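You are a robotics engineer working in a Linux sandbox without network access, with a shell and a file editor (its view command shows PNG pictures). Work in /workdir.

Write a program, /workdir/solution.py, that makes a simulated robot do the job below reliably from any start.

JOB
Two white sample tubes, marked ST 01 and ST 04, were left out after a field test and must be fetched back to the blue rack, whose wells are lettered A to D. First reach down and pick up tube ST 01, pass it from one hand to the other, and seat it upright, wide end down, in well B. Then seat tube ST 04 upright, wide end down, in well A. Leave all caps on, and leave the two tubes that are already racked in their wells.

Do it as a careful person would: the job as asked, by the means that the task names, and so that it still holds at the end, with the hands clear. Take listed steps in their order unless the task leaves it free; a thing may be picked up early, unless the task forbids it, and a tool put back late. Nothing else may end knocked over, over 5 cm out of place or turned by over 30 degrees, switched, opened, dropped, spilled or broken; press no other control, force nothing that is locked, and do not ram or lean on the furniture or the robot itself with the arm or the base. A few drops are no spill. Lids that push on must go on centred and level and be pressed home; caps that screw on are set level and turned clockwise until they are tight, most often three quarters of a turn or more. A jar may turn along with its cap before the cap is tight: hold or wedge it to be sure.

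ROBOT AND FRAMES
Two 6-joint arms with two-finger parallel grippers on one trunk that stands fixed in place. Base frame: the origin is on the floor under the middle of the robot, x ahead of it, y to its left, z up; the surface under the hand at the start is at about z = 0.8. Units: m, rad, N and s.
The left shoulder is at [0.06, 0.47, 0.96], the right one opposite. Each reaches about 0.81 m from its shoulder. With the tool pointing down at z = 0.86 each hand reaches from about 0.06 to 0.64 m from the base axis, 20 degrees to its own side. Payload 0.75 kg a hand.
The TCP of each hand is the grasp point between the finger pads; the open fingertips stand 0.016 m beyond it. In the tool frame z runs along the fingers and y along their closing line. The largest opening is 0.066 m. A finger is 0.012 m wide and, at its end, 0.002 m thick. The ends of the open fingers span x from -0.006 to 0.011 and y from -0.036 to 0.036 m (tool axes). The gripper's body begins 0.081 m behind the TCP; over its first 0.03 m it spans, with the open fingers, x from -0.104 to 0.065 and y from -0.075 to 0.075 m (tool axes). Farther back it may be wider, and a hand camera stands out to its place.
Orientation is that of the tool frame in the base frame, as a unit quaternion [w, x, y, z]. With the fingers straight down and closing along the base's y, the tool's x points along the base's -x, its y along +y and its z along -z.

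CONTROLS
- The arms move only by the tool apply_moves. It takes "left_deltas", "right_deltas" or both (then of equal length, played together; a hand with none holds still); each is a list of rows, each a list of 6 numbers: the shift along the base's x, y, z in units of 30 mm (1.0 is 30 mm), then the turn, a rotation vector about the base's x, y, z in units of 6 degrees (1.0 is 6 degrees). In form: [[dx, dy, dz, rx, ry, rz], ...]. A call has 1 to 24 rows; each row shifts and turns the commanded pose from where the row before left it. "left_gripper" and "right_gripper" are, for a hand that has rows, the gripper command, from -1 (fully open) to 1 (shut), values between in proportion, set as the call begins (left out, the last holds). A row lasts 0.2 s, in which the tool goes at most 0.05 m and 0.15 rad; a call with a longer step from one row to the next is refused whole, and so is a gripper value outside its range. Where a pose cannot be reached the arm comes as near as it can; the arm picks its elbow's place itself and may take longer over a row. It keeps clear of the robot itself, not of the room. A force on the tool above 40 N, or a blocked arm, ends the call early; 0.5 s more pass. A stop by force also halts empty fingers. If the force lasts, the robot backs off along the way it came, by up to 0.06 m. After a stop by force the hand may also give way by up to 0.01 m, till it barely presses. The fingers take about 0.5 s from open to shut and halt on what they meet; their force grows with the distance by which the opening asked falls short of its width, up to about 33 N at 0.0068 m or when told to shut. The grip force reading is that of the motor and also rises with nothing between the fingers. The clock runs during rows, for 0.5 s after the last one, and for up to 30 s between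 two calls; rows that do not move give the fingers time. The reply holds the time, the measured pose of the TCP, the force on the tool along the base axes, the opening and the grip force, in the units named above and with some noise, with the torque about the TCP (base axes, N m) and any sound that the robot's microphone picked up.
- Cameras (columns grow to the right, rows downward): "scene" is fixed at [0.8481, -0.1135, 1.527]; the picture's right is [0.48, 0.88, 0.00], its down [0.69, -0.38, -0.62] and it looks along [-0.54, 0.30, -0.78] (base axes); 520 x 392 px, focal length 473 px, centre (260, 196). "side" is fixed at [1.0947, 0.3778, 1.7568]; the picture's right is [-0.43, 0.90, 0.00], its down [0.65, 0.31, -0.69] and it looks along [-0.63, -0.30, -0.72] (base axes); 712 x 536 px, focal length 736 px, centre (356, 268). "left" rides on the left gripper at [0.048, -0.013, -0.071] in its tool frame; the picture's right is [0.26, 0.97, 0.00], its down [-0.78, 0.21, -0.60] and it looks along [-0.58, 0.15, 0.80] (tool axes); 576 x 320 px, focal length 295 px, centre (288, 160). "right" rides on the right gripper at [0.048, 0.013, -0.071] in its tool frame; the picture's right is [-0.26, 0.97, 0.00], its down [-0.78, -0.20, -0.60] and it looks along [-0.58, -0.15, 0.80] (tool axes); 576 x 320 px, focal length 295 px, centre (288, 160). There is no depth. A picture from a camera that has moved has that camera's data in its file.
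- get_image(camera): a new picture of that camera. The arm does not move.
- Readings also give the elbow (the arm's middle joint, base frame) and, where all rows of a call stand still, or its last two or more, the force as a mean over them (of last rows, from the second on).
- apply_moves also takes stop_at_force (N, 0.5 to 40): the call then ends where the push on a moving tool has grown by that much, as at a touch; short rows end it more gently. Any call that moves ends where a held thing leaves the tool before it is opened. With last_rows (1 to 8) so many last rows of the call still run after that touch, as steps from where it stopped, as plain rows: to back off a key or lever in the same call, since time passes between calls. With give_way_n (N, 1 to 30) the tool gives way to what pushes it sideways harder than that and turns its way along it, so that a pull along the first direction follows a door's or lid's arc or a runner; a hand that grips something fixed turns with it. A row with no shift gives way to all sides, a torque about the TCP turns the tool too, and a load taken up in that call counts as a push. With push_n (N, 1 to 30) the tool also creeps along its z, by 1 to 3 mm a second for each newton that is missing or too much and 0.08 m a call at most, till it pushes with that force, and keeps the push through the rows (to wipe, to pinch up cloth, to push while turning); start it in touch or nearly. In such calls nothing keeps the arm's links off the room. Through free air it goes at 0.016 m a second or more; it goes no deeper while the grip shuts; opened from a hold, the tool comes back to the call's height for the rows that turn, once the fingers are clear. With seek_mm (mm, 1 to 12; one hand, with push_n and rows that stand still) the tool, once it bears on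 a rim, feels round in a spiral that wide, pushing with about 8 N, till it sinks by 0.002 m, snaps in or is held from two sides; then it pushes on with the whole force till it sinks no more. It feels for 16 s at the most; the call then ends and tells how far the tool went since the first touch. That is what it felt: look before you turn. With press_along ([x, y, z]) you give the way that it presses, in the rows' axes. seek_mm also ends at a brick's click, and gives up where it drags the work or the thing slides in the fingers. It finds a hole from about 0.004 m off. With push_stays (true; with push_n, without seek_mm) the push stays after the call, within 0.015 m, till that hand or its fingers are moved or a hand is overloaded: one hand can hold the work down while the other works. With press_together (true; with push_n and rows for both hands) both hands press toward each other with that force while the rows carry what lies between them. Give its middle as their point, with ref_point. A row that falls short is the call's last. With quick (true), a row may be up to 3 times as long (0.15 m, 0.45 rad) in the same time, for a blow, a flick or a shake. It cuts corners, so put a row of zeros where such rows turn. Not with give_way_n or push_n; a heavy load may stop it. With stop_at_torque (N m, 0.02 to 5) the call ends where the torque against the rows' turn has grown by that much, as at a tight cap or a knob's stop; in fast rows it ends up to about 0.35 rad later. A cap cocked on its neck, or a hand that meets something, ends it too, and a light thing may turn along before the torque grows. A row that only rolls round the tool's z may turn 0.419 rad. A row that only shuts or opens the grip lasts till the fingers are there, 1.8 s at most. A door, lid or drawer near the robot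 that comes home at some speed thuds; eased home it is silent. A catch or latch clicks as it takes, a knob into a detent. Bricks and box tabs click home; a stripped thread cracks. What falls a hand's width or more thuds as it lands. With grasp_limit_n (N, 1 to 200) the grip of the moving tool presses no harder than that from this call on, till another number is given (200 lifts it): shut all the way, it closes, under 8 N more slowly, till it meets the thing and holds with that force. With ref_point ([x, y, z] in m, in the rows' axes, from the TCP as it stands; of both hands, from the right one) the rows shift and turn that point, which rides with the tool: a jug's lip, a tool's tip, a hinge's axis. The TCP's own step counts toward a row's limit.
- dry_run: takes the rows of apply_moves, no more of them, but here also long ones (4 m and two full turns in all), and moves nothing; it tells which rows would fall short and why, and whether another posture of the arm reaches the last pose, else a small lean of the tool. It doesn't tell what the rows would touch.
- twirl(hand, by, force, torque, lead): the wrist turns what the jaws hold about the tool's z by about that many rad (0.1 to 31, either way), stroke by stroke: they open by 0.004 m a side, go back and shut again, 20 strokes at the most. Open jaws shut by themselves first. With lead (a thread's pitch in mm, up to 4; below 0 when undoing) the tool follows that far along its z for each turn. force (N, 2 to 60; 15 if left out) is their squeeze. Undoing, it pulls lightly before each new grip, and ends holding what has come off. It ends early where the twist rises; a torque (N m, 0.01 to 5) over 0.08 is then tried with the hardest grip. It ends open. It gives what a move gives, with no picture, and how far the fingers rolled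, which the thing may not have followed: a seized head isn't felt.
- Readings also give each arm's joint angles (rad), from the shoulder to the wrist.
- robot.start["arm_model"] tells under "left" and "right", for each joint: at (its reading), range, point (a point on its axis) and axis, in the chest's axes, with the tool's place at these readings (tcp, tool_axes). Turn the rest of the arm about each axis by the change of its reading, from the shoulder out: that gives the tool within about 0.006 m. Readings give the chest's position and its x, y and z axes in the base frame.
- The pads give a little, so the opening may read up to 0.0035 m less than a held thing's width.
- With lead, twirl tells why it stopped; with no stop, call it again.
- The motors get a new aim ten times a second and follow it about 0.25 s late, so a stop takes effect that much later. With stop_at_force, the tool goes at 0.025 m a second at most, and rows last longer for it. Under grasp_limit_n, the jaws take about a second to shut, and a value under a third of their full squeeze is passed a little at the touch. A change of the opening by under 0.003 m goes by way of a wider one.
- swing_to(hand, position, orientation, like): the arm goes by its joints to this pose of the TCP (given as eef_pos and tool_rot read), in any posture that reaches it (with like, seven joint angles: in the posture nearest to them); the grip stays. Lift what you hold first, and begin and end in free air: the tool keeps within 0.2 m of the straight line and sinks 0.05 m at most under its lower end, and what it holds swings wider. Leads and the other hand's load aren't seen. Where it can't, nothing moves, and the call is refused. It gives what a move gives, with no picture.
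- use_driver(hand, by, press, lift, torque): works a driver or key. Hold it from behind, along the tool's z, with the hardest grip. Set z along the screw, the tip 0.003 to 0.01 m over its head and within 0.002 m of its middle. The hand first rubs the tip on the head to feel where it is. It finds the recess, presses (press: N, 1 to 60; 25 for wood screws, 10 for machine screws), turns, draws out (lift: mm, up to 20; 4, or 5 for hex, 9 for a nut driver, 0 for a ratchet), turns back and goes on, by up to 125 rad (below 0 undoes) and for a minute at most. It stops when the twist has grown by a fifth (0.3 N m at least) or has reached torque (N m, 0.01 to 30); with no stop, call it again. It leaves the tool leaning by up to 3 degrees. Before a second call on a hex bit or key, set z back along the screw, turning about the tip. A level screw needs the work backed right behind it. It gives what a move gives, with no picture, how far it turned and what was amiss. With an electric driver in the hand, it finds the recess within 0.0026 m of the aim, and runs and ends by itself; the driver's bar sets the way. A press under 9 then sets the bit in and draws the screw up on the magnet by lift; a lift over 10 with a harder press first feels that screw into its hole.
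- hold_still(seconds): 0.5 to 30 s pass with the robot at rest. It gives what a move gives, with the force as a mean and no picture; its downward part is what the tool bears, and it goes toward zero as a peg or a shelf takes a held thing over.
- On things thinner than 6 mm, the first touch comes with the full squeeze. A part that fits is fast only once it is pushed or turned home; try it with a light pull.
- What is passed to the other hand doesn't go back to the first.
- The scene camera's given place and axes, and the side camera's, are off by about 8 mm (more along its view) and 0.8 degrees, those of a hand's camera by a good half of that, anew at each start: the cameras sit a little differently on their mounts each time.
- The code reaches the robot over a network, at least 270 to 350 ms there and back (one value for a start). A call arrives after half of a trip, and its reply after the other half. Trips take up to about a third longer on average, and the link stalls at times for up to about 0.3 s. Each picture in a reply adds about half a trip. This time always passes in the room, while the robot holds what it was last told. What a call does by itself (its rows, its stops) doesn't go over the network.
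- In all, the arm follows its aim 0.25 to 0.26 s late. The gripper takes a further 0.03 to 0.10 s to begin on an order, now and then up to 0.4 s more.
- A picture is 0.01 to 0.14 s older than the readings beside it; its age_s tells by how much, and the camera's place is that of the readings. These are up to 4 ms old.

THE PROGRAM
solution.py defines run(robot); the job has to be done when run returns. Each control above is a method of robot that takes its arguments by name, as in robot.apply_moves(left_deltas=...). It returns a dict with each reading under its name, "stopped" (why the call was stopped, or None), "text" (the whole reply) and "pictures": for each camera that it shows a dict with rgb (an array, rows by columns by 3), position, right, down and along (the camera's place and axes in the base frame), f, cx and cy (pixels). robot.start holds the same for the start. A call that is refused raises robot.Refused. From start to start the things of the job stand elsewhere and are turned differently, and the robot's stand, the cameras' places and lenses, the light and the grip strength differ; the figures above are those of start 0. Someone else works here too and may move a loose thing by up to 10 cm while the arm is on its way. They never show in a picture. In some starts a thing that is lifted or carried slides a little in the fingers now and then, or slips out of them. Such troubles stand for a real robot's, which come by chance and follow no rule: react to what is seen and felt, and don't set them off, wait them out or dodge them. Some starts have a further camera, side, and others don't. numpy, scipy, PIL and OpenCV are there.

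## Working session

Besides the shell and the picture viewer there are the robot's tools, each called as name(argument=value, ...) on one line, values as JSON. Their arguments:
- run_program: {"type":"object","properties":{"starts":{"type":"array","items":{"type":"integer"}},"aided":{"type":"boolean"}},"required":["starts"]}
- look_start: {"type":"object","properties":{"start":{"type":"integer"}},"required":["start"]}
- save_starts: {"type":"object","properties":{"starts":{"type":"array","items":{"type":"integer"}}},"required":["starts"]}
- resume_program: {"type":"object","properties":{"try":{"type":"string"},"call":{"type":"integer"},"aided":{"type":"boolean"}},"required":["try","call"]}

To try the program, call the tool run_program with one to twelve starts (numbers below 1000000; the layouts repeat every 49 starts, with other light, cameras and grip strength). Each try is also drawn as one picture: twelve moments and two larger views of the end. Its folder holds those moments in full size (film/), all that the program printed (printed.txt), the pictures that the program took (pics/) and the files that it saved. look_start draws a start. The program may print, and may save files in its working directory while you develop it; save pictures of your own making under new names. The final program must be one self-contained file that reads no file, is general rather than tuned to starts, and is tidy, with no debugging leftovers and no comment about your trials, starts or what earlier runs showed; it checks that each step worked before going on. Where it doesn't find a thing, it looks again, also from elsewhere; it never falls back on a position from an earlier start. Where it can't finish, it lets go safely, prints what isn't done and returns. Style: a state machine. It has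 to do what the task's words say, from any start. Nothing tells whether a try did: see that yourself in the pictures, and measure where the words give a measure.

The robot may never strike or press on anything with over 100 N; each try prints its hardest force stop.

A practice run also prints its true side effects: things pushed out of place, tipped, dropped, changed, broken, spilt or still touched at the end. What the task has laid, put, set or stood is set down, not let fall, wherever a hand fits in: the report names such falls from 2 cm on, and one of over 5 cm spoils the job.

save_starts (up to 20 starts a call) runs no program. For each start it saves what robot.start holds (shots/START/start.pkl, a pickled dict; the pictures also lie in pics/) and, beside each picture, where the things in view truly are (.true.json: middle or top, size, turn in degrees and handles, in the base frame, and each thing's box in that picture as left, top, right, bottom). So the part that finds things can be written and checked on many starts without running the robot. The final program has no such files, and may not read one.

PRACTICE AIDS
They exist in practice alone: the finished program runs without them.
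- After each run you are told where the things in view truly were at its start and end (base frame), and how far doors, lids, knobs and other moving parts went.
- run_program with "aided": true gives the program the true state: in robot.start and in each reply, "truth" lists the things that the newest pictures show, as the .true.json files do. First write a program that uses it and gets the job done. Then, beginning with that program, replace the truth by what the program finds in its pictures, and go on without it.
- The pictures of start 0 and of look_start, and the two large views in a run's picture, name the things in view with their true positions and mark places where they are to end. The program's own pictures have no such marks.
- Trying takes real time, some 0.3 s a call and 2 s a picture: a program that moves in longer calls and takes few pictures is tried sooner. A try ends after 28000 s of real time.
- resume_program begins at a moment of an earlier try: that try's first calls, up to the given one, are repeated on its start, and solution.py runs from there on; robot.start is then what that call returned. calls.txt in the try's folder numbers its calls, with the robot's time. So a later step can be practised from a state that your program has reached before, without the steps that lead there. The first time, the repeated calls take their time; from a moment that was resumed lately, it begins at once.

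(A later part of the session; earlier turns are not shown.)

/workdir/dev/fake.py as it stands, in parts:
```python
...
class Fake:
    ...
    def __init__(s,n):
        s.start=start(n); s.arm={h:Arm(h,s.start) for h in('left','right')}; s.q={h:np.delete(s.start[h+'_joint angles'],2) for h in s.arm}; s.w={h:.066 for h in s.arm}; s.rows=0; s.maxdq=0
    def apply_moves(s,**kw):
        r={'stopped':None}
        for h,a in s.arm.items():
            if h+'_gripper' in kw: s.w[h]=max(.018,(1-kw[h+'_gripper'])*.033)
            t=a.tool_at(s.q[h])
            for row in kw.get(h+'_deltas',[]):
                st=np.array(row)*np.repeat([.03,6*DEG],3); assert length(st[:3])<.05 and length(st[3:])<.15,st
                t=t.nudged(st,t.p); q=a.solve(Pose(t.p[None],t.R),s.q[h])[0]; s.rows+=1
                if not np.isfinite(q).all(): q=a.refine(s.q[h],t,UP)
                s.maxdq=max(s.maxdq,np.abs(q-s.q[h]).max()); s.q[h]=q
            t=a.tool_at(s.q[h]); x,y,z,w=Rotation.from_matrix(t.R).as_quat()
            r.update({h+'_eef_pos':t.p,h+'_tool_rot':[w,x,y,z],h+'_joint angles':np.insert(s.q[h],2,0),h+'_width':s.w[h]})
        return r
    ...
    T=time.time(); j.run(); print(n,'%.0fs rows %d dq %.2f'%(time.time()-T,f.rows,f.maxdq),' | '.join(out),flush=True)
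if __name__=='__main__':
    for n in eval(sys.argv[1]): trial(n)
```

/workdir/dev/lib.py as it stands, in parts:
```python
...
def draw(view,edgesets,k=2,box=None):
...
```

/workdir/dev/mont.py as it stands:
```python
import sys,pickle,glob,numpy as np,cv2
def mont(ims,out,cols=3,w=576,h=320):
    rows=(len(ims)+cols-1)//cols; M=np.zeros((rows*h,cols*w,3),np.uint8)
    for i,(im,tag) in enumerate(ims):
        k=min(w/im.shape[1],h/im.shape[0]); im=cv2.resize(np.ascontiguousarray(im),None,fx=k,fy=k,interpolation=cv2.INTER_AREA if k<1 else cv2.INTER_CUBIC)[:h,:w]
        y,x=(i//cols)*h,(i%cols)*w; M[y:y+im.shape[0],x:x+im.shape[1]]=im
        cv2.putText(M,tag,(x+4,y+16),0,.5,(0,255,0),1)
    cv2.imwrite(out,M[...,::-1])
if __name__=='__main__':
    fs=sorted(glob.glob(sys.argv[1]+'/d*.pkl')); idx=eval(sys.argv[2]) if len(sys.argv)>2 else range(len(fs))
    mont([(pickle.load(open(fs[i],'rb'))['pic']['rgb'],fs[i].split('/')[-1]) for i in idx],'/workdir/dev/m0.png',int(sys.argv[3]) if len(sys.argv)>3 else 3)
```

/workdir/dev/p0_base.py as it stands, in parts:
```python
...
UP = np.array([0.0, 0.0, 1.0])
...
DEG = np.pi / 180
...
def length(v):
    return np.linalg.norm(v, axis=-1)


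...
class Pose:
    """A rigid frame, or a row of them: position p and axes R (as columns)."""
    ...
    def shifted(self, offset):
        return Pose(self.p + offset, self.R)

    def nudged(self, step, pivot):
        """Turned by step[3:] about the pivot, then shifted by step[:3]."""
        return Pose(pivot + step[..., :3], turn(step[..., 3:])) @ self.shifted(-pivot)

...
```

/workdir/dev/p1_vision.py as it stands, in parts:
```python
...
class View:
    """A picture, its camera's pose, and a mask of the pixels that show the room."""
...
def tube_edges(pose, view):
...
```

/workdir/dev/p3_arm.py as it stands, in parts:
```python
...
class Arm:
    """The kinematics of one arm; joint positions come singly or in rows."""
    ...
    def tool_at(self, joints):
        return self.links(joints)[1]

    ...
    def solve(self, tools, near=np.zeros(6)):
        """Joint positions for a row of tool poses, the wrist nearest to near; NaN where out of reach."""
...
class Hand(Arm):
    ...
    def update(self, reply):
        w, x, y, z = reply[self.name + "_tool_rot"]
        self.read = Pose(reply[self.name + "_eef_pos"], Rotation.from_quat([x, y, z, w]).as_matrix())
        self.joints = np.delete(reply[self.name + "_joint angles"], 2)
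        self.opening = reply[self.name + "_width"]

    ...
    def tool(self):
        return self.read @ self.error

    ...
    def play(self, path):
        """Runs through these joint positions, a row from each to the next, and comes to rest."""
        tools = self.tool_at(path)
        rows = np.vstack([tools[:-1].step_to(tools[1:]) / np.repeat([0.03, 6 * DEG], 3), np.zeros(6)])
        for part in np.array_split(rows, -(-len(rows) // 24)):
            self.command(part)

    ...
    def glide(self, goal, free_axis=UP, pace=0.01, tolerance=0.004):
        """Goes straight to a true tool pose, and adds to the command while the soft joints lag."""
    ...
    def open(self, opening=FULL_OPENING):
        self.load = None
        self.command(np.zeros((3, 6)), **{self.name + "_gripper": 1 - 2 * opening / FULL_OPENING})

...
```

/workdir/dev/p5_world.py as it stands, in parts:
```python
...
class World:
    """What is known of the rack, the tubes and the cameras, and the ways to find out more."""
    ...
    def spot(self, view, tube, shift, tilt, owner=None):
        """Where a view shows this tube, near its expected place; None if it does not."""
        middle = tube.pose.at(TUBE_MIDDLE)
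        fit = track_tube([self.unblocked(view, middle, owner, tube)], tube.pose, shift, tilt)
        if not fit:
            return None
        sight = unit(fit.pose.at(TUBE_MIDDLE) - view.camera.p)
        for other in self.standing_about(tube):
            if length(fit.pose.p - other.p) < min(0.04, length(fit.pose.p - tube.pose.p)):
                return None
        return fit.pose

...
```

```bash
cd /workdir; cut -c1-220 runs/006_start0/log.txt | head -210
```

```text
   0.0 #0 == SURVEY None None
   0.0 #2   tie None (78, 103, [0.6, -0.9, 1.2])
   0.0 #2   tie None (94, 111, [-1.0, 0.6, -2.9])
   0.0 #2   stock True [ 0.527 -0.112  0.8  ] [(None, [0.438, 0.08, 0.8], [0.0, 0.0, 1.0]), (None, [0.513, 0.243, 0.8], [0.0, 0.0, 1.0])] [([0.517, 0.24, 0.895], 0), ([0.442, 0.076, 0.895], 0)]
   0.0 #2   track 1 ('like 0.94 33/34', [0.4, -0.2, 1.6], [-0.1, 0.1, -0.0])
   0.0 #2   label [0.44 0.08 0.8 ] None
   0.0 #2   track 2 ('like 0.94 28/34', [0.2, 0.5, -0.5], [0.0, -0.0, -0.0])
   0.0 #2   label [0.51 0.24 0.8 ] None
   0.0 #2   track 3 ('like 0.88 30/34', [-0.4, 0.2, 0.6], [-0.2, -0.1, -0.0])
   0.0 #2   label [0.44 0.08 0.8 ] ('ST 04', np.float64(0.22413542906125536))
   0.0 #2   track 4 ('like 0.96 31/34', [-0.0, -0.0, -0.4], [0.0, 0.2, -0.0])
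   0.0 #2   label [0.51 0.24 0.8 ] None
   0.0 #2 == IDENTIFY None None
   0.0 #3   track 5 ('like 0.86 32/34', [-3.2, -2.3, -3.9], [1.3, -0.2, -0.0])
   0.0 #3   label [0.51 0.24 0.8 ] (None, 0)
   0.0 #4   route left 2 cpu 0.0 q [44.1, 9.7, 88.7, -0.2, 64.9, -5.6] p [0.394 0.148 1.011]
  11.9 #5   arrived left miss [3.7, -4.8, 1.6] dq [0.4, 0.7, -1.1, -0.7, -0.2, 0.2]
  11.9 #6   track 6 ('like 0.82 32/34', [1.5, 2.9, -3.3], [1.2, -0.9, -0.0])
  11.9 #6   label [0.44 0.08 0.8 ] ('ST 04', np.float64(1.0))
  11.9 #6   track 7 ('like 0.51 22/22', [1.2, 0.5, -0.3], [-0.7, -1.4, -0.0])
  11.9 #6   label [0.52 0.25 0.8 ] (None, 0)
  11.9 #6 == CHOOSE None None
  11.9 #6   route right 2 cpu 0.0 q [14.9, -27.5, 108.1, 0.1, 69.4, -0.1] p [ 0.36 -0.39  1.13]
  18.1 #7   arrived right miss [-3.1, -1.2, -3.9] dq [1.0, -1.2, 1.8, -1.8, -1.3, 1.6]
  18.1 #7 == REACH left ST 01
  18.1 #7   route left 4 cpu 0.1 q [27.2, 14.7, 77.4, -0.4, 85.0, -0.4] p [0.456 0.269 1.025]
  21.2 #8   arrived left miss [-1.5, 2.1, -4.3] dq [-0.2, -0.4, 1.4, 0.2, -0.8, 0.2]
  21.2 #9   track 8 ('like 0.94 33/34', [0.2, -0.0, 1.3], [-0.1, 0.2, -0.0])
  21.2 #9   track 9 ('like 0.94 29/34', [-0.1, 0.5, -0.8], [-0.1, -0.0, -0.0])
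  21.2 #10   track 10 ('like 0.79 32/34', [-0.9, 0.3, -1.1], [1.9, -0.3, -0.0])
  21.2 #10   error left [-2.6, 0.3, -0.9] [-0.6, -1.9, 0.0]
  21.2 #10   route left 4 cpu 0.3 q [26.1, 7.9, 143.7, -1.5, -37.7, 1.1] p [0.441 0.28  0.904]
  31.4 #12   arrived left miss [4.6, -1.3, 4.1] dq [0.1, -0.2, -0.7, 0.6, 0.3, -0.1]
  31.4 #12 == GRASP left ST 01
  31.4 #13   track 11 ('like 0.85 24/26', [11.1, 0.4, -8.4], [-4.6, 0.6, -0.2])
  31.4 #13   error left [-13.1, -1.0, 13.1] [-0.0, 2.5, -1.4]
  39.8 #18   glided left miss [-0.9, -0.1, 1.2] [-0.1, 0.1, -0.3] q [25.4, 20.5, 131.7, -1.3, -42.7, -0.9]
  39.8 #19   track 12 ('like 0.64 17/19', [-1.6, -0.3, 2.5], [3.1, -1.5, -0.1])
  39.8 #19   error left [-11.1, -1.2, 7.8] [-0.1, -0.9, -1.3]
  47.4 #24   glided left miss [-1.1, 1.5, -0.6] [-0.2, 0.3, -0.4] q [26.0, 21.5, 123.5, -0.4, -32.3, -1.4]
  47.4 #25   track 13 ('like 0.34 11/12', [-0.0, -0.7, -0.5], [0.4, -0.0, -0.0])
  47.4 #25   error left [-10.5, -0.9, 8.9] [-0.1, -1.2, -1.2]
  54.4 #30   glided left miss [-0.2, -0.1, 1.2] [0.1, -0.2, 0.3] q [25.5, 21.6, 123.7, -2.8, -31.8, 0.7]
  56.6 #31   closed left 0.0149
  56.6 #31 == LIFT left ST 01
  60.0 #33   glided left miss [-0.2, 0.2, 0.2] [-0.1, -0.0, 0.1] q [25.3, 13.8, 122.2, -3.4, -22.8, 1.6]
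  60.0 #34   track 14 None
  60.0 #34   grip left h 101.8 off [4.9, 2.2] pitch 21.9 roll -0.3 0.0149
  60.0 #34 == PRESENT left ST 01
  60.0 #34   route left 4 cpu 0.2 q [60.1, 9.7, 126.2, -4.7, -22.9, 2.7] p [0.305 0.031 0.952]
  69.2 #36   arrived left miss [-2.1, -2.3, -16.0] dq [0.5, 2.1, -0.0, 1.5, -0.6, -1.4]
  69.2 #37   track 15 None
  69.2 #37   grip left h 101.8 off [4.9, 2.2] pitch 21.9 roll -0.3 0.0149
  69.2 #37 == REACH right ST 01
  69.2 #37   route right 2 cpu 0.0 q [38.3, 20.9, 90.3, 71.6, 70.3, -105.3] p [ 0.329 -0.03   1.03 ]
  77.5 #39   arrived right miss [3.3, 4.1, 1.2] dq [0.2, 0.7, -1.6, -0.6, 0.1, -0.1]
  77.5 #39 == GRASP right ST 01
  77.5 #40   track 16 ('like 0.66 16/16', [8.7, -4.8, 2.0], [2.3, -1.9, 0.0])
  77.5 #40   error right [-9.7, 5.7, 1.4] [0.5, 2.7, -1.2]
  85.1 #45   glided right miss [0.1, -0.6, 3.0] [0.3, -0.3, -0.3] q [42.7, 25.5, 86.0, 75.2, 67.9, -103.8]
  85.1 #46   track 17 ('like 0.55 14/17', [-1.9, 1.0, 6.0], [-0.0, 0.9, -0.0])
  85.1 #46   error right [-7.8, 4.2, -4.6] [0.6, 1.9, -1.5]
  90.2 #49   glided right miss [-0.8, 0.2, -0.3] [0.3, -0.3, 0.3] q [47.0, 26.7, 81.7, 74.1, 64.2, -98.5]
  90.2 #50   track 18 ('like 0.51 14/14', [-1.3, 0.1, -2.7], [-0.2, 0.5, -0.0])
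  90.2 #50   error right [-6.4, 3.8, -1.9] [0.6, 1.4, -1.5]
  95.9 #54   glided right miss [0.9, -0.5, 0.6] [-0.1, 0.0, -0.1] q [47.4, 26.7, 82.1, 74.0, 63.8, -99.2]
  98.2 #55   closed right 0.0128
  98.2 #55 == LET_GO right ST 01
 104.1 #58   glided left miss [-0.5, 0.4, 0.3] [0.2, -0.0, -0.1] q [58.8, -4.4, 143.3, -6.5, -28.0, 3.8]
 104.1 #59   track 19 None
 104.1 #59   grip right h 151.3 off [6.3, 0.6] pitch 21.5 roll -0.1 0.0128
 104.1 #59 == HOVER right ST 01
 104.1 #59   route right 4 cpu 0.2 q [57.9, 40.6, 57.9, -71.5, 71.0, 93.9] p [ 0.527 -0.063  1.036]
 118.0 #62   arrived right miss [2.8, -0.4, 1.3] dq [-0.3, -0.7, 1.1, -0.3, -1.4, 2.3]
 118.0 #62   route left 4 cpu 0.2 q [26.0, 25.4, 70.6, 30.4, 64.8, -44.4] p [0.514 0.147 1.01 ]
 121.7 #64 !! SETBACK the left arm did not arrive
 121.7 #64 == RECOVER right ST 01
 123.1 #65   route left 2 cpu 0.0 q [14.9, -27.5, 108.1, 0.1, 69.4, -0.1] p [0.36 0.39 1.13]
 127.1 #66   arrived left miss [-5.4, 3.8, 4.4] dq [-0.7, -1.8, 0.9, 0.5, -0.2, -0.7]
 132.9 #70   glided right miss [-0.2, -0.5, -0.1] [0.0, -0.2, -0.3] q [58.1, 40.6, 50.2, -69.1, 74.4, 84.6]
 132.9 #70 == SURVEY right ST 01
 132.9 #72   tie None (81, 104, [0.2, 0.1, 0.2])
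 132.9 #72   tie None (92, 111, [-0.1, -0.0, -0.4])
 132.9 #72   stock True [ 0.527 -0.113  0.8  ] [('ST 04', [0.436, 0.079, 0.8], [0.0, 0.0, 1.0]), ('ST 01', [0.525, -0.063, 0.922], [0.01, 0.03, 1.0])] [([0.442, 0.076, 0.895], 0)]
 132.9 #72 == IDENTIFY right ST 01
 132.9 #72 == CHOOSE right ST 01
 132.9 #72 == HOVER right ST 01
 132.9 #72   route right 2 cpu 0.0 q [57.9, 40.5, 57.9, -71.5, 71.0, 93.9] p [ 0.527 -0.063  1.036]
 138.8 #73   arrived right miss [1.8, 2.0, -4.0] dq [-0.1, 0.5, -0.5, 0.3, -0.3, -0.4]
 138.8 #73   route left 2 cpu 0.0 q [31.8, 34.5, 51.1, 16.2, 72.3, -53.4] p [0.536 0.113 1.019]
 144.3 #74   arrived left miss [3.8, -5.0, 2.4] dq [0.6, 1.2, -2.4, -1.3, 0.6, 0.5]
 144.3 #74 == ALIGN right ST 01
 144.3 #75   tie left (56, 71, [-5.6, 0.3, 14.8])
 144.3 #76   tie None (75, 93, [0.0, 0.0, -0.0])
 144.3 #76   track 20 ('like 0.34 34/40', [-8.5, -1.4, 3.1], [-1.6, 0.2, -0.0])
 144.3 #76   measure foot [-5.5, 16.0, 83.5] c [-8.9, 16.1, 83.4] tilt [-2.1, 0.1] TRUE c [-9.0, 16.0, 84.0] tilt 2 ft [0.891, 1.083]
 144.3 #76   error right [-2.1, 1.0, 1.5] [0.5, -0.2, -1.4]
 153.4 #81   glided right miss [-0.1, 0.4, -4.3] [-0.3, 0.3, 0.0] q [55.8, 39.7, 64.9, -72.3, 67.3, 99.1]
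 153.4 #82   tie left (52, 68, [-0.6, -0.1, 0.0])
 153.4 #83   tie None (72, 91, [0.0, 0.0, 0.0])
 153.4 #83   track 21 ('like 0.43 37/44', [0.3, 0.7, 0.1], [-0.1, 0.9, -0.0])
 153.4 #83   measure foot [1.5, -0.9, 46.4] c [0.8, 0.2, 46.4] tilt [-0.5, 0.6] TRUE c [0.0, 0.0, 47.0] tilt 1 ft [0.855, 1.045]
 153.4 #83   error right [-1.8, 2.1, 1.7] [0.8, -0.6, -2.1]
 161.8 #88   glided right miss [-0.1, 0.1, 2.0] [0.2, -0.3, 0.0] q [55.6, 39.7, 65.6, -71.8, 66.7, 99.7]
 161.8 #89   tie left (55, 71, [0.0, 0.5, -0.1])
 161.8 #90   tie None (73, 92, [-0.0, 0.0, -0.0])
 161.8 #90   track 22 ('like 0.37 36/44', [-0.3, 1.4, 0.8], [-0.4, 0.9, -0.0])
 161.8 #90   measure foot [-0.1, -1.1, 40.8] c [-0.3, 0.7, 40.7] tilt [-0.1, 1.1] TRUE c [0.0, -1.0, 41.0] tilt 1 ft [0.849, 1.04]
 161.8 #90   error right [-2.3, 3.9, 2.6] [1.1, -1.3, -2.8]
 161.8 #90 == LOWER right ST 01
 168.0 #93   glided right miss [0.1, 0.3, 0.8] [-0.1, 0.0, 0.2] q [55.4, 39.7, 66.8, -72.0, 65.9, 101.8]
 174.7 #98   glided right miss [-0.5, -0.2, 2.8] [-0.2, 0.2, 0.2] q [55.4, 40.5, 67.1, -72.5, 65.8, 103.2]
 181.3 #103   glided right miss [0.2, 0.6, 2.3] [0.3, -0.0, -0.2] q [55.5, 40.9, 67.9, -72.9, 65.5, 103.9]
 181.3 #104   tie left (46, 67, [0.4, -0.0, -0.2])
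 181.3 #105   tie None (64, 90, [-0.0, 0.0, 0.1])
 181.3 #105   track 23 ('like 0.41 36/41', [-0.1, -1.7, -0.8], [0.3, -1.2, -0.0])
 181.3 #105   measure foot [-1.0, -0.5, 16.9] c [-0.5, -2.0, 16.9] tilt [0.3, -0.9] TRUE c [0.0, -3.0, 18.0] tilt 2 ft [0.825, 1.016]
 181.3 #105   error right [-2.2, 1.7, 1.7] [0.7, -0.7, -1.8]
 186.8 #107   glided right miss [-0.7, 0.2, -0.5] [-0.2, 0.0, 0.1] q [55.6, 43.0, 67.8, -74.3, 65.4, 105.8]
 186.8 #108   tie left (44, 63, [-0.1, -0.0, 0.3])
 186.8 #109   tie None (64, 87, [-0.0, 0.1, 0.1])
 186.8 #109   track 24 ('like 0.44 31/36', [0.1, 0.9, 1.0], [-0.2, 0.8, -0.0])
 186.8 #109   measure foot [1.2, -0.6, 0.5] c [0.9, 0.5, 0.5] tilt [-0.2, 0.6] TRUE c [1.0, -1.0, 1.0] tilt 1 ft [0.808, 0.999]
 186.8 #109   error right [-2.2, 2.9, 2.7] [1.0, -1.0, -2.5]
 186.8 #109 == RELEASE right ST 01
 194.7 #112   glided right miss [0.2, -0.5, 0.8] [0.1, 0.1, -0.1] q [64.9, 39.1, 75.3, -73.2, 72.5, 112.0]
 196.3 #114   tie left (43, 62, [-0.2, -0.1, -0.3])
 196.3 #115   tie None (62, 87, [-0.1, 0.0, -0.2])
 196.3 #115   track 25 ('like 0.84 51/59', [0.5, 0.2, -1.3], [0.2, -0.3, 0.0])
 196.3 #115   measure foot [1.2, 0.4, -0.8] c [1.3, 0.8, -0.8] tilt [0.1, 0.3] TRUE c [1.0, 1.0, -0.0] tilt 0 ft [0.808, 0.998]
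 196.3 #115 == CHOOSE right ST 01
 196.3 #115   route right 4 cpu 0.2 q [14.9, -27.5, 108.1, 0.1, 69.4, -0.1] p [ 0.36 -0.39  1.13]
 207.2 #117   arrived right miss [-2.3, -0.5, -19.0] dq [0.9, -1.6, 5.1, -1.4, -4.2, -1.1]
 207.2 #117 == REACH left ST 04
 207.2 #117   route left 4 cpu 0.0 q [44.5, 23.7, 56.4, 3.0, 97.4, -22.5] p [0.395 0.126 1.063]
 211.1 #118   arrived left miss [-5.4, 1.7, 6.7] dq [0.1, -1.9, 1.7, 0.6, -0.6, 0.4]
 211.1 #119   track 26 ('like 0.93 33/34', [1.8, 0.7, 0.6], [-0.0, 0.2, -0.0])
 211.1 #119   track 27 ('like 0.88 28/34', [-0.5, -0.0, 0.5], [-0.4, -0.1, -0.0])
 211.1 #120   track 28 ('like 0.80 31/34', [1.0, 1.8, 1.7], [-0.1, 0.1, -0.0])
 211.1 #120   error left [-6.2, -4.0, -2.7] [-1.2, -1.2, -0.7]
 211.1 #120   route left 4 cpu 0.2 q [44.3, 7.8, 136.6, -4.3, -31.2, 2.6] p [0.383 0.145 0.927]
 219.1 #122 !! SETBACK the left arm did not arrive
 219.1 #122 == RECOVER left ST 04
 220.5 #123   route left 2 cpu 0.0 q [14.9, -27.5, 108.1, 0.1, 69.4, -0.1] p [0.36 0.39 1.13]
 224.2 #124   arrived left miss [-3.4, 1.9, 11.8] dq [-0.9, -1.3, -0.8, 1.3, 0.7, -1.6]
 225.6 #125 == SURVEY left ST 04
 225.6 #127   tie None (64, 87, [0.2, 0.2, 0.1])
 225.6 #127   tie None (74, 92, [0.3, 0.2, 0.2])
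 225.6 #127   stock True [ 0.527 -0.113  0.8  ] [('ST 04', [0.437, 0.079, 0.8], [0.0, 0.0, 1.0]), ('ST 01', [0.527, -0.08, 0.808], [0.0, 0.0, 1.0])] [([0.442, 0.076, 0.895], 0)]
 225.6 #127 == IDENTIFY left ST 04
 225.6 #127 == CHOOSE left ST 04
 225.6 #127 == REACH left ST 04
 225.6 #127   route left 2 cpu 0.0 q [43.3, 29.1, 52.0, 0.1, 102.2, -13.4] p [0.412 0.139 1.041]
 236.4 #128   arrived left miss [2.4, -2.9, -3.8] dq [0.3, 1.4, -1.7, -0.5, 1.0, 0.0]
 236.4 #129   track 29 ('like 0.93 33/34', [0.3, -0.1, 1.1], [0.0, 0.2, -0.0])
 236.4 #129   track 30 ('like 0.90 30/34', [-1.4, 1.0, -0.7], [1.9, -0.1, -0.0])
 236.4 #130   track 31 ('like 0.77 30/34', [0.4, -3.3, -6.0], [0.6, -0.7, -0.0])
 236.4 #130   error left [-7.0, -0.0, 2.1] [-1.3, -2.1, -0.7]
 236.4 #130   route left 4 cpu 0.2 q [44.5, 7.9, 134.6, -4.1, -28.4, 2.6] p [0.388 0.139 0.929]
 245.6 #132   arrived left miss [3.2, 1.0, -6.6] dq [-0.6, 1.3, -0.1, -1.5, -0.9, 1.2]
 245.6 #132 == GRASP left ST 04
 245.6 #133   track 32 ('like 0.62 19/21', [6.8, 0.8, -8.2], [-1.6, 0.3, -0.0])
 245.6 #133   error left [-12.8, -2.5, 7.4] [-0.9, -0.8, -1.5]
 253.6 #138   glided left miss [-1.0, 0.6, 1.8] [0.1, -0.2, 0.2] q [43.4, 17.6, 123.2, -7.6, -28.0, 4.2]
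 253.6 #139   track 33 ('like 0.76 19/22', [-0.1, -0.8, 4.7], [0.9, -0.7, -0.0])
 253.6 #139   error left [-12.9, -1.5, 1.9] [-0.9, -2.0, -1.4]
 257.6 #141   glided left miss [0.7, 0.6, 0.4] [-0.0, -0.3, -0.3] q [44.1, 20.7, 114.6, -6.7, -21.2, 4.2]
 257.6 #142   track 34 ('like 0.48 11/13', [-0.4, -1.4, -3.7], [-0.1, 0.2, -0.0])
 257.6 #142   error left [-12.4, -0.3, 5.8] [-0.9, -1.7, -1.4]
 263.4 #146   glided left miss [0.2, 0.2, 0.7] [0.4, 0.1, -0.0] q [44.1, 21.6, 114.8, -7.2, -23.1, 4.5]
 265.5 #147   closed left 0.0141
 265.5 #147 == LIFT left ST 04
 269.4 #149   glided left miss [-1.9, 0.5, 0.8] [-0.1, -0.4, -0.6] q [44.1, 15.4, 112.4, -9.2, -14.2, 7.2]
 269.4 #150   track 35 None
 269.4 #150   grip left h 125.6 off [3.6, -0.0] pitch 21.6 roll -0.0 0.0141
 269.4 #150 == HOVER left ST 04
 269.4 #150   route left 4 cpu 0.2 q [32.1, 44.9, 54.4, 67.8, 53.7, -85.3] p [ 0.538 -0.005  1.003]
 275.8 #151   arrived left miss [0.7, 1.7, -17.8] dq [0.2, 0.5, 0.8, -2.3, -0.7, -0.1]
 275.8 #151   route right 2 cpu 0.0 q [48.7, 17.7, 90.3, -11.1, 39.1, 47.1] p [ 0.436 -0.078  0.969]
 280.9 #152   arrived right miss [6.2, 4.5, 2.7] dq [-0.5, 0.8, -1.5, 1.2, -0.1, -1.3]
 280.9 #152 == ALIGN left ST 04
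 280.9 #153   tie right (47, 74, [8.3, 4.4, 9.7])
 280.9 #154   tie None (56, 76, [0.2, 0.0, 0.3])
 280.9 #154   track 36 ('like 0.32 33/40', [12.7, -8.1, 9.7], [1.0, -1.1, 0.0])
 280.9 #154   measure foot [11.0, 6.3, 103.0] c [13.1, 9.2, 102.9] tilt [1.3, 1.8] TRUE c [4.0, 12.0, 87.0] tilt 2 ft [0.894, 1.086]
 280.9 #154   error left [3.1, -0.1, 14.9] [-0.6, -0.5, -2.2]
 290.4 #159   glided left miss [-1.6, 0.6, -5.4] [0.6, 0.3, -0.8] q [33.8, 45.8, 61.0, 75.8, 48.8, -96.1]
 290.4 #160   tie right (45, 68, [-0.1, 0.4, -0.0])
 290.4 #161   tie None (52, 73, [0.1, -0.0, 0.1])
 290.4 #161   track 37 None
 290.4 #161 !! SETBACK the tube cannot be made out at the rack
 290.4 #161 == RECOVER left ST 04
 297.7 #164   glided left miss [-2.1, 0.8, 0.0] [-0.1, -0.2, 1.1] q [33.5, 44.7, 55.2, 70.2, 52.1, -87.9]
 299.1 #165   route right 2 cpu 0.0 q [14.9, -27.5, 108.1, 0.1, 69.4, -0.1] p [ 0.36 -0.39  1.13]
 303.9 #166   arrived right miss [-5.6, -4.3, -0.4] dq [-0.1, -1.4, 1.2, -0.6, 0.0, 0.2]
 303.9 #166 == SURVEY left ST 04
 303.9 #168   tie None (58, 75, [0.1, -0.2, 0.2])
 303.9 #168   tie None (64, 89, [-0.1, -0.2, -0.0])
 303.9 #168   stock True [ 0.527 -0.112  0.8  ] [('ST 04', [0.533, -0.017, 0.9], [-0.01, 0.01, 1.0]), ('ST 01', [0.527, -0.079, 0.808], [0.0, 0.0, 1.0])] []
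 303.9 #168 == IDENTIFY left ST 04
 303.9 #168 == CHOOSE left ST 04
 303.9 #168 == HOVER left ST 04
 303.9 #168   route left 4 cpu 0.2 q [43.4, 30.1, 83.5, -76.5, -5.3, 72.4] p [0.528 0.003 0.994]
 317.5 #170   arrived left miss [-21.5, -16.6, -12.5] dq [0.5, 0.2, 2.0, -29.6, -6.4, 32.6]
 317.5 #170   route right 2 cpu 0.0 q [46.2, 14.6, 86.7, 10.7, 56.1, 1.2] p [ 0.388 -0.084  0.995]
 322.2 #171   arrived right miss [2.3, 5.6, -0.8] dq [0.1, 0.7, -0.8, 0.6, -0.4, -0.5]
 322.2 #171 == ALIGN left ST 04
 322.2 #172   tie right (50, 69, [7.4, -3.3, 4.0])
 322.2 #173   tie None (62, 87, [-0.0, -0.0, -0.0])
 322.2 #173   track 38 ('like 0.50 40/52', [-11.5, -4.1, -3.0], [-2.3, 1.8, -0.1])
```

View /workdir/runs/006_start0/film.png

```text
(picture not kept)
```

```bash
cd /workdir; cat > dev/rep.py <<'EOF'
from lib import *
def replies(run):
    f=open(run+'/replies.pkl','rb'); out=[]
    while True:
        try: out.append(pickle.load(f))
        except EOFError: return out
def trk(run,k):
    d=pickle.load(open(f'{run}/trk{k:03d}.pkl','rb')); vs=[]
    for im,p,R,f,c in d['views']:
        v=View.__new__(View); v.image=im.astype(np.float32); v.camera=Pose(p,R); v.f=f; v.centre=c; vs.append(v)
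    return vs,Pose(*d['expected']),d['got'] and Pose(*d['got']),d
if __name__=='__main__':
    run=sys.argv[1]; ims=[]
    for k in eval(sys.argv[2]):
        vs,e,g,d=trk(run,k)
        for v in vs: ims.append((draw(v,[tube_edges(g or e,v)],2,int(sys.argv[4]) if len(sys.argv)>4 else None),f'{k} {"got" if g else "EXP"}'))
    c=int(sys.argv[3]) if len(sys.argv)>3 else 3
    mont(ims,'/workdir/dev/m0.png',c,1500//c,int(1500//c*(.56 if len(sys.argv)<5 else 1.2)))
EOF
python - <<'EOF'
import sys; sys.path.insert(0,'dev')
from rep import *
R=replies('runs/006_start0')
for n in(35,36,63,64,116,117,121,122,151,169,170):
    name,kw,r=R[n]; h='left' if 'left_deltas' in kw else 'right'
    print(n,h,len(kw[h+'_deltas']),r['stopped'],r['t'],np.round(np.array(r[h+'_joint angles'])/DEG).tolist(),r['text'][:200].split('t:')[0].replace('\n',' '))
print(R[64][2]['text'])
EOF
python dev/rep.py runs/006_start0 '[11,12,13,14,19,35,18,36,37]' 3
```

```text
35 left 15 None 65.6 [44.0, -4.0, 0.0, 131.0, -32.0, -18.0, 27.0] 
36 left 14 None 69.2 [60.0, 8.0, 0.0, 126.0, -6.0, -22.0, 4.0] 
63 left 13 None 120.7 [49.0, -3.0, 0.0, 128.0, -10.0, -1.0, 4.0] 
64 left 12 None 121.7 [49.0, -3.0, 0.0, 128.0, -11.0, -1.0, 5.0] 
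116 right 15 None 203.5 [47.0, 6.0, 0.0, 80.0, -43.0, 77.0, 58.0] 
117 right 14 None 207.2 [14.0, -26.0, 0.0, 103.0, 1.0, 74.0, 1.0] 
121 left 13 None 217.0 [46.0, -10.0, 0.0, 112.0, 12.0, 24.0, -17.0] 
122 left 13 None 219.1 [46.0, -18.0, 0.0, 128.0, -16.0, 2.0, 16.0] 
151 left 22 None 275.8 [32.0, 44.0, 0.0, 54.0, 70.0, 54.0, -85.0] 
169 left 19 None 313.5 [36.0, 32.0, 0.0, 70.0, 8.0, 32.0, -21.0] 
170 left 19 None 317.5 [43.0, 30.0, 0.0, 81.0, -47.0, 1.0, 40.0] 
t: 121.7
left_eef_pos: [0.3576, 0.1268, 0.981]
left_tool_rot: [0.437, 0.407, 0.783, -0.174]
left_ft_force: [-7.7, 9.3, -2.6]
left_torque: [-0.39, -0.23, -0.03]
left_width: 0.066
left_grip_force: 0.1
left_joint angles: [0.855, -0.059, 0.0, 2.234, -0.192, -0.014, 0.089]
left_elbow: [0.0858, 0.4385, 1.2651]
left hand out of reach, approached as far as the arm can: row 1 (row 1: the arm can't take that pose from this posture; short by 0.012 m and 0.052 rad)
right_eef_pos: [0.5248, -0.0622, 1.035]
right_tool_rot: [0.566, 0.11, 0.813, -0.081]
right_ft_force: [-11.2, -16.7, -1.3]
right_torque: [-0.05, 0.17, -0.28]
right_width: 0.0127
right_grip_force: 32.7
right_joint angles: [1.016, 0.723, 0.0, 0.988, -1.244, 1.262, 1.599]
right_elbow: [0.1853, -0.2657, 1.146]
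left joints allow a turn about the tool's z of: [5.236, -4.189]
chest position: [0.0001, 0.0001, 0.96]
chest axes: [[1.0, 0.0, 0.0], [0.0, 1.0, 0.0], [0.0, 0.0, 1.0]]
```

View /workdir/dev/m0.png

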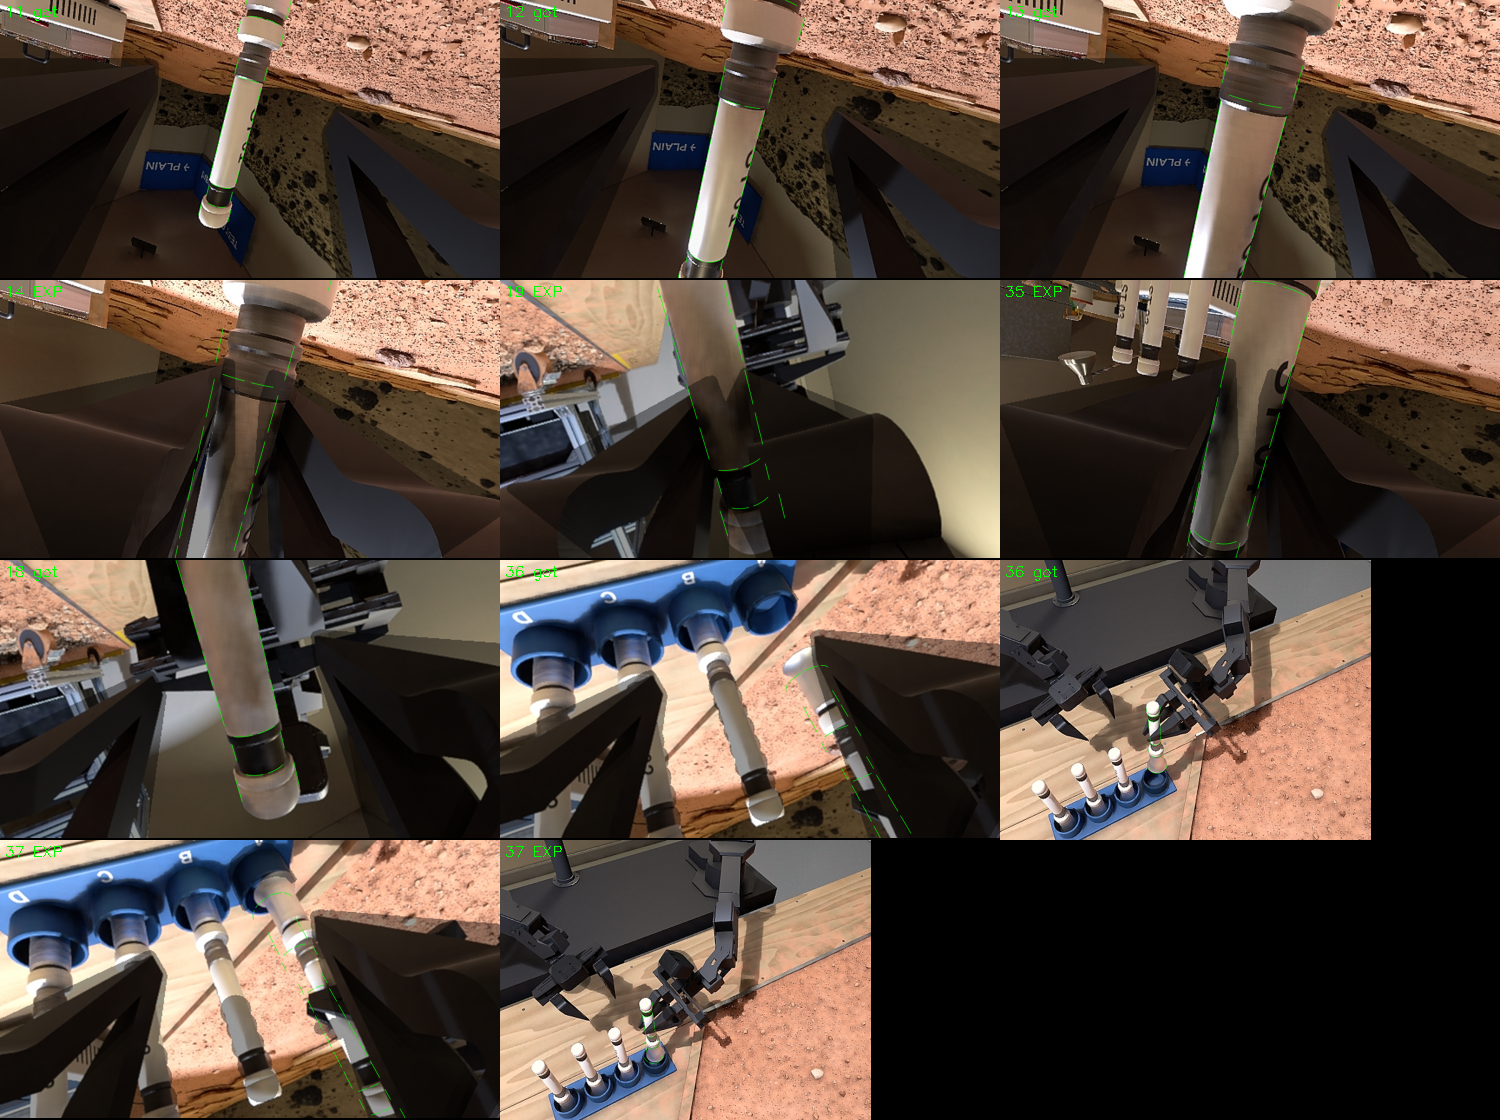

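```bash
cd /workdir; python - <<'EOF'
import sys; sys.path.insert(0,'dev')
from rep import *
R=replies('runs/006_start0')
np.set_printoptions(suppress=True,linewidth=200)
for h,rng in(('right',range(77,108)),('left',range(14,31))):
  a=Arm(h,R[0]); prev=None; off=np.zeros(6)
  for n in range(rng[0]-3,rng[-1]+1):
    name,kw,r=R[n]
    if name!='apply_moves': continue
    q=np.delete(r[h+'_joint angles'],2); p=np.array(r[h+'_eef_pos'])
    if prev is not None and h+'_deltas' in kw:
        d=np.sum(kw[h+'_deltas'],0)*np.repeat([.03,6*DEG],3); t=a.tool_at(prev[0]); dq=a.solve(t.nudged(d[None],t.p),prev[0])[0]-prev[0]; off+=dq-(q-prev[0])
        print(n,len(kw[h+'_deltas']),'cmd',(d[:3]*1000).round(1),'got',((p-prev[1])*1000).round(1),'dq cmd',(dq/DEG).round(1),'got',((q-prev[0])/DEG).round(1),'off',(off/DEG).round(1))
    prev=q,p
EOF
```

```text
77 6 cmd [ 10.7 -16.4 -41.7] got [  9.9 -16.8 -40. ] dq cmd [-2.2  0.3  6.4 -0.4 -4.   4.9] got [-2.1 -0.1  6.5 -0.2 -3.8  5.1] off [-0.1  0.4 -0.1 -0.2 -0.2 -0.2]
78 2 cmd [ 0.8  0.4 -1.7] got [ 0.5 -0.7  0.5] dq cmd [-0.   0.4 -0.3 -0.1  0.1 -0.4] got [-0.1  0.   0.  -0.1 -0.1  0. ] off [-0.   0.8 -0.4 -0.2  0.  -0.6]
79 2 cmd [ 0.3  1.1 -2.2] got [-0.1 -0.2  0.5] dq cmd [ 0.1  0.5 -0.4 -0.1  0.2 -0.3] got [ 0.   0.   0.   0.   0.1 -0.3] off [ 0.1  1.2 -0.9 -0.2  0.1 -0.6]
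80 2 cmd [ 0.4  1.3 -2.7] got [0.2 0.2 0.9] dq cmd [ 0.   0.5 -0.3 -0.1  0.   0. ] got [ 0.   0.  -0.1  0.   0.   0. ] off [ 0.1  1.7 -1.1 -0.3  0.1 -0.6]
81 2 cmd [ 0.2  1.1 -3.6] got [0.3 0.8 0.7] dq cmd [ 0.   0.5 -0.3  0.1  0.  -0. ] got [ 0.   0.  -0.1 -0.1 -0.1  0. ] off [ 0.1  2.2 -1.3 -0.1  0.2 -0.6]
84 2 cmd [-0.3 -0.8 -4.5] got [ 0.5  1.2 -0.1] dq cmd [-0.1 -0.1  0.6  0.4 -0.5  0.8] got [ 0.   0.  -0.1  0.1 -0.4  0.6] off [ 0.   2.1 -0.5  0.2  0.1 -0.4]
85 2 cmd [-0.8 -2.  -4.4] got [-1.3 -2.2 -7. ] dq cmd [-0.1 -0.2  0.8  0.3 -0.2  0.2] got [-0.1  0.   1.   0.2 -0.2  0.4] off [ 0.   2.  -0.7  0.3  0.1 -0.6]
86 2 cmd [0.5 0.2 2.6] got [ 0.1 -0.4 -0.5] dq cmd [-0.  -0.1 -0.3  0.   0.  -0.2] got [ 0.   0.   0.   0.1  0.  -0.2] off [ 0.   1.9 -1.   0.2  0.2 -0.6]
87 2 cmd [0.4 0.6 3.1] got [0.  0.1 0.2] dq cmd [ 0.  -0.1 -0.3 -0.1  0.1 -0.1] got [ 0.   0.  -0.1  0.1  0.  -0.2] off [ 0.   1.8 -1.2  0.   0.2 -0.4]
88 2 cmd [0.4 0.5 2.9] got [0.5 0.4 0.9] dq cmd [ 0.  -0.1 -0.2 -0.2 -0.   0.2] got [-0.1  0.  -0.1  0.   0.   0. ] off [ 0.2  1.6 -1.3 -0.1  0.2 -0.2]
91 3 cmd [ 0.4 -1.7 -5.8] got [ 1.7 -0.6 -1.7] dq cmd [-0.2 -0.2  1.2 -0.1 -0.9  1.8] got [-0.2  0.   0.4 -0.2 -0.7  1.8] off [ 0.1  1.5 -0.5 -0.  -0.  -0.2]
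92 3 cmd [-1.3 -1.1 -4.1] got [-0.9 -0.8 -3.3] dq cmd [ 0.   0.   0.5  0.2  0.  -0.1] got [ 0.   0.   0.5  0.  -0.1  0.3] off [ 0.1  1.5 -0.4  0.2  0.1 -0.6]
93 2 cmd [-0.4 -0.3 -0.8] got [-0.5 -0.6 -1.6] dq cmd [ 0.   0.  -0.   0.3  0.1 -0.5] got [0.  0.  0.3 0.  0.  0. ] off [ 0.1  1.5 -0.8  0.5  0.2 -1.1]
94 3 cmd [ 0.1  0.3 -6.2] got [-0.7 -1.  -2.3] dq cmd [ 0.   0.5  0.3 -0.3 -0.2  0.8] got [0.  0.  0.3 0.1 0.1 0.5] off [ 0.2  2.  -0.7  0.1 -0.1 -0.8]
95 3 cmd [ 0.8  1.3 -3.9] got [ 0.   0.1 -0.2] dq cmd [ 0.   0.6 -0.3 -0.2 -0.   0.2] got [ 0.   0.   0.1 -0.1 -0.1 -0.2] off [ 0.2  2.7 -1.2 -0.  -0.  -0.4]
96 3 cmd [ 0.8  1.2 -3.8] got [ 0.1  0.2 -0.1] dq cmd [-0.   0.5 -0.3 -0.1 -0.1  0.3] got [0. 0. 0. 0. 0. 0.] off [ 0.2  3.2 -1.4 -0.1 -0.1 -0.1]
97 2 cmd [ 0.7  1.  -3.6] got [ 0.3  0.8 -5.2] dq cmd [-0.   0.5 -0.2 -0.1 -0.1  0.3] got [ 0.   0.5 -0.1  0.  -0.1  0.2] off [ 0.2  3.2 -1.5 -0.2 -0.1 -0. ]
98 2 cmd [0.4 0.2 1.6] got [ 0.8  0.4 -1.3] dq cmd [ 0.  -0.  -0.1 -0.2  0.   0.2] got [ 0.   0.3  0.  -0.5  0.   0.9] off [ 0.2  2.8 -1.6  0.  -0.1 -0.8]
99 3 cmd [-0.5 -0.2 -5.1] got [ 0.3  1.1 -0.4] dq cmd [ 0.   0.3  0.4 -0.2 -0.1  0.5] got [ 0.   0.1 -0.1 -0.1 -0.3  0.2] off [ 0.2  3.  -1.1 -0.   0.1 -0.5]
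100 3 cmd [-0.8 -1.3 -4.7] got [-0.1 -0.1 -2.4] dq cmd [-0.   0.1  0.7 -0.1 -0.1  0.3] got [0.  0.2 0.1 0.  0.  0.3] off [ 0.2  3.  -0.5 -0.2 -0.  -0.4]
101 2 cmd [-0.7 -1.2 -2.3] got [-1.2 -1.6 -4.8] dq cmd [ 0.  -0.   0.5 -0.2  0.   0.1] got [ 0.1  0.   0.8 -0.1 -0.1  0.1] off [ 0.1  3.  -0.8 -0.2  0.1 -0.4]
102 2 cmd [0.5 0.4 2.5] got [ 0.2 -0.2  0. ] dq cmd [-0.  -0.1 -0.2 -0.1  0.  -0. ] got [ 0.   0.1  0.1 -0.2  0.   0.1] off [ 0.1  2.8 -1.2 -0.2  0.2 -0.5]
103 2 cmd [0.3 0.6 2.5] got [0.1 0.  0.2] dq cmd [-0.  -0.1 -0.3  0.2 -0.1 -0.2] got [ 0.   0.  -0.1  0.   0.1  0. ] off [ 0.1  2.6 -1.3  0.1  0.  -0.7]
106 6 cmd [  0.2   2.8 -17.8] got [  0.8   2.  -13.1] dq cmd [ 0.3  2.2 -0.1 -1.3  0.   1.7] got [ 0.1  1.6 -0.1 -1.2  0.   1.6] off [ 0.3  3.2 -1.3 -0.1  0.1 -0.5]
107 3 cmd [-0.6  0.8 -4.7] got [ 0.1  0.6 -4.2] dq cmd [ 0.1  0.5 -0.1 -0.   0.1  0. ] got [ 0.   0.5  0.  -0.2 -0.1  0.3] off [ 0.4  3.2 -1.4  0.2  0.3 -0.8]
12 14 cmd [ -8.5   5.2 -52.3] got [-13.    6.8 -43.4] dq cmd [ -0.7  10.4  20.7  -4.  -57.3   4. ] got [ -0.5   8.3  21.9  -3.5 -57.1   3.6] off [-0.2  2.1 -1.2 -0.5 -0.2  0.4]
14 8 cmd [ 61.1 -23.4 -10.1] got [ 61.7 -24.3 -12.7] dq cmd [ -0.7  11.8 -12.2  -0.1  -4.4  -1.4] got [ -0.6  12.4 -12.4   0.   -5.1  -1. ] off [-0.3  1.5 -1.1 -0.6  0.4 -0. ]
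15 2 cmd [1.  0.6 2.2] got [ 0.7  1.  -0.7] dq cmd [-0.1 -0.4 -0.2  0.1  0.7 -0.7] got [-0.2  0.  -0.1  0.   0.4 -0.7] off [-0.2  1.1 -1.1 -0.5  0.8  0.1]
16 2 cmd [ 0.3 -0.4  2.9] got [-0.6 -0.2 -1.8] dq cmd [ 0.  -0.4 -0.  -0.   0.3  0.2] got [ 0.   0.  -0.1 -0.1  0.7  0.1] off [-0.2  0.7 -1.  -0.5  0.3  0.2]
17 2 cmd [ 0.9 -0.2  4.7] got [1.3 0.9 2. ] dq cmd [-0.1 -0.4  0.  -0.1 -0.6  0.2] got [ 0.   0.   0.   0.5 -0.4  0. ] off [-0.2  0.3 -1.  -1.1  0.2  0.4]
18 2 cmd [-0.4 -1.1  2.7] got [ 0.5 -0.9  1.5] dq cmd [ 0.2 -0.3  0.1  0.3 -0.1 -0.2] got [ 0.2  0.  -0.1  0.4 -0.3 -0.4] off [-0.2 -0.  -0.9 -1.2  0.3  0.6]
20 4 cmd [ 25.6 -13.4   5. ] got [ 25.  -12.4   9.6] dq cmd [ 0.2  0.7 -7.4  0.  10.4  0.4] got [ 0.1  0.  -7.1 -0.1  9.9  0.5] off [-0.1  0.6 -1.2 -1.1  0.8  0.5]
21 2 cmd [ 1.9 -2.9 -4.9] got [ 3.6 -3.4  3.3] dq cmd [ 0.3  0.9 -0.9  0.4  0.7 -0.4] got [ 0.   0.  -1.  -0.7  1.   0.4] off [ 0.2  1.5 -1.   0.1  0.5 -0.4]
22 2 cmd [-1.7  0.5 -8.2] got [-0.1  0.4 -5.8] dq cmd [ 0.   0.9  0.3  0.1 -0.5 -0.1] got [ 0.   0.7 -0.1  0.2 -0.2  0. ] off [ 0.2  1.7 -0.7 -0.1  0.2 -0.4]
23 2 cmd [-1.6  0.1 -2.4] got [ 0.1 -0.8 -0.7] dq cmd [ 0.1  0.2  0.3  0.2 -0.3 -0.3] got [ 0.2  0.3  0.   0.3 -0.5 -0.2] off [ 0.1  1.6 -0.3 -0.1  0.4 -0.5]
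24 2 cmd [-1.7  0.9 -1.7] got [-0.6 -0.5 -1. ] dq cmd [ 0.  -0.1  0.3  0.1  0.3 -0.3] got [ 0.3  0.   0.   1.2  0.2 -1.2] off [-0.2  1.5 -0.  -1.2  0.5  0.3]
26 2 cmd [-2.9  1.  -0.9] got [-3.5 -0.4 -3.7] dq cmd [-0.2 -0.4  0.5 -1.1  0.4  1.3] got [-0.2  0.   0.6 -1.7  0.   1.4] off [-0.1  1.1 -0.1 -0.6  0.9  0.3]
27 2 cmd [2.1 1.2 2.4] got [ 0.   1.8 -1.1] dq cmd [-0.3 -0.2 -0.3 -0.5  0.5  0.4] got [-0.2  0.1  0.  -0.5  0.4  0.4] off [-0.3  0.7 -0.5 -0.6  1.   0.2]
28 2 cmd [ 2.1 -0.6  3.5] got [-1.1  0.4 -1.9] dq cmd [-0.1 -0.2 -0.4 -0.1  0.1  0.1] got [-0.1  0.   0.  -0.3  0.6  0.1] off [-0.2  0.6 -0.8 -0.4  0.4  0.2]
29 2 cmd [ 3.2 -1.   5.4] got [ 2.2 -0.6  2.8] dq cmd [-0.1 -0.1 -0.4 -0.2 -0.7  0.2] got [ 0.   0.  -0.2  0.3 -0.6  0. ] off [-0.3  0.5 -1.  -0.9  0.4  0.4]
30 2 cmd [ 1.  -0.4  2.6] got [ 1.2 -0.4  1.4] dq cmd [ 0.  -0.2 -0.2  0.   0.  -0.1] got [ 0.   0.  -0.2 -0.2  0.1  0.2] off [-0.3  0.3 -1.  -0.6  0.3  0.1]
```

```bash
cd /workdir; cat > solution.py <<'EOF'
import sys; sys.path.insert(0,'/workdir/dev')
from lib import *
def run(robot):
    np.set_printoptions(suppress=True,linewidth=200)
    w=World(robot); L,R=w.hands; out=open('out.txt','w')
    def P(*a): print(*a,file=out,flush=True)
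    def swing_(h,q):
        t=h.tool_at(q); x,y,z,ww=Rotation.from_matrix(t.R).as_quat(); t0=S['t']
        try: r=robot.swing_to(hand=h.name,position=t.p.tolist(),orientation=[ww,x,y,z],like=np.insert(q,2,0).tolist())
        except robot.Refused as e: P('refused',e); return
        dq=np.abs(q-h.joints).max(); d=length(t.p-h.read.p); h.update(r); S['t']=r['t']; P('swing',h.name,'dt %.1f maxdq %.0f dist %.2f'%(r['t']-t0,dq/DEG,d),'miss',((q-h.joints)/DEG).round(1),r['stopped'],[l for l in r['text'].split('\n') if ':' not in l[:22]])
    S=dict(t=0)
    for h in(L,R): h.glide(h.tool.shifted((1.12-h.tool.p[2])*UP),tolerance=.02)
    S['t']=robot.hold_still(seconds=.5)['t']
    swing_(L,np.array([15,-27,108,0,69,0])*DEG)
    swing_(L,np.array([30,-10,100,20,15,-20])*DEG)
    swing_(L,np.array([30,-10,100,-20,-15,20])*DEG)
    swing_(L,np.array([30,-10,100,-70,-5,70])*DEG)
    swing_(L,np.array([30,-10,100,70,-5,-70])*DEG)
    swing_(L,np.array([30,-10,101,70,-3,-70])*DEG)
    swing_(L,np.array([15,-27,108,0,69,0])*DEG)
    swing_(R,np.array([50,20,66,-60,67,90])*DEG)
    h=R; qc=np.array([50,20,66,-60,67,90])*DEG; q0=h.joints.copy(); c0=qc.copy()
    for sgn,n in((1,12),(-1,24),(1,16)):
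        for i in range(n):
            q2=qc+sgn*np.array([.1,.3,.15,.15,.15,.15])*DEG
            h.play(np.array([qc,q2])); qc=q2
            P(sgn,((h.joints-q0)/DEG).round(2),'lead',((qc-h.joints)/DEG).round(2))
    for i in range(3):
        r=robot.hold_still(seconds=2); h.update(r); P('still',((qc-h.joints)/DEG).round(2))
EOF
```

```text
(no output)
```

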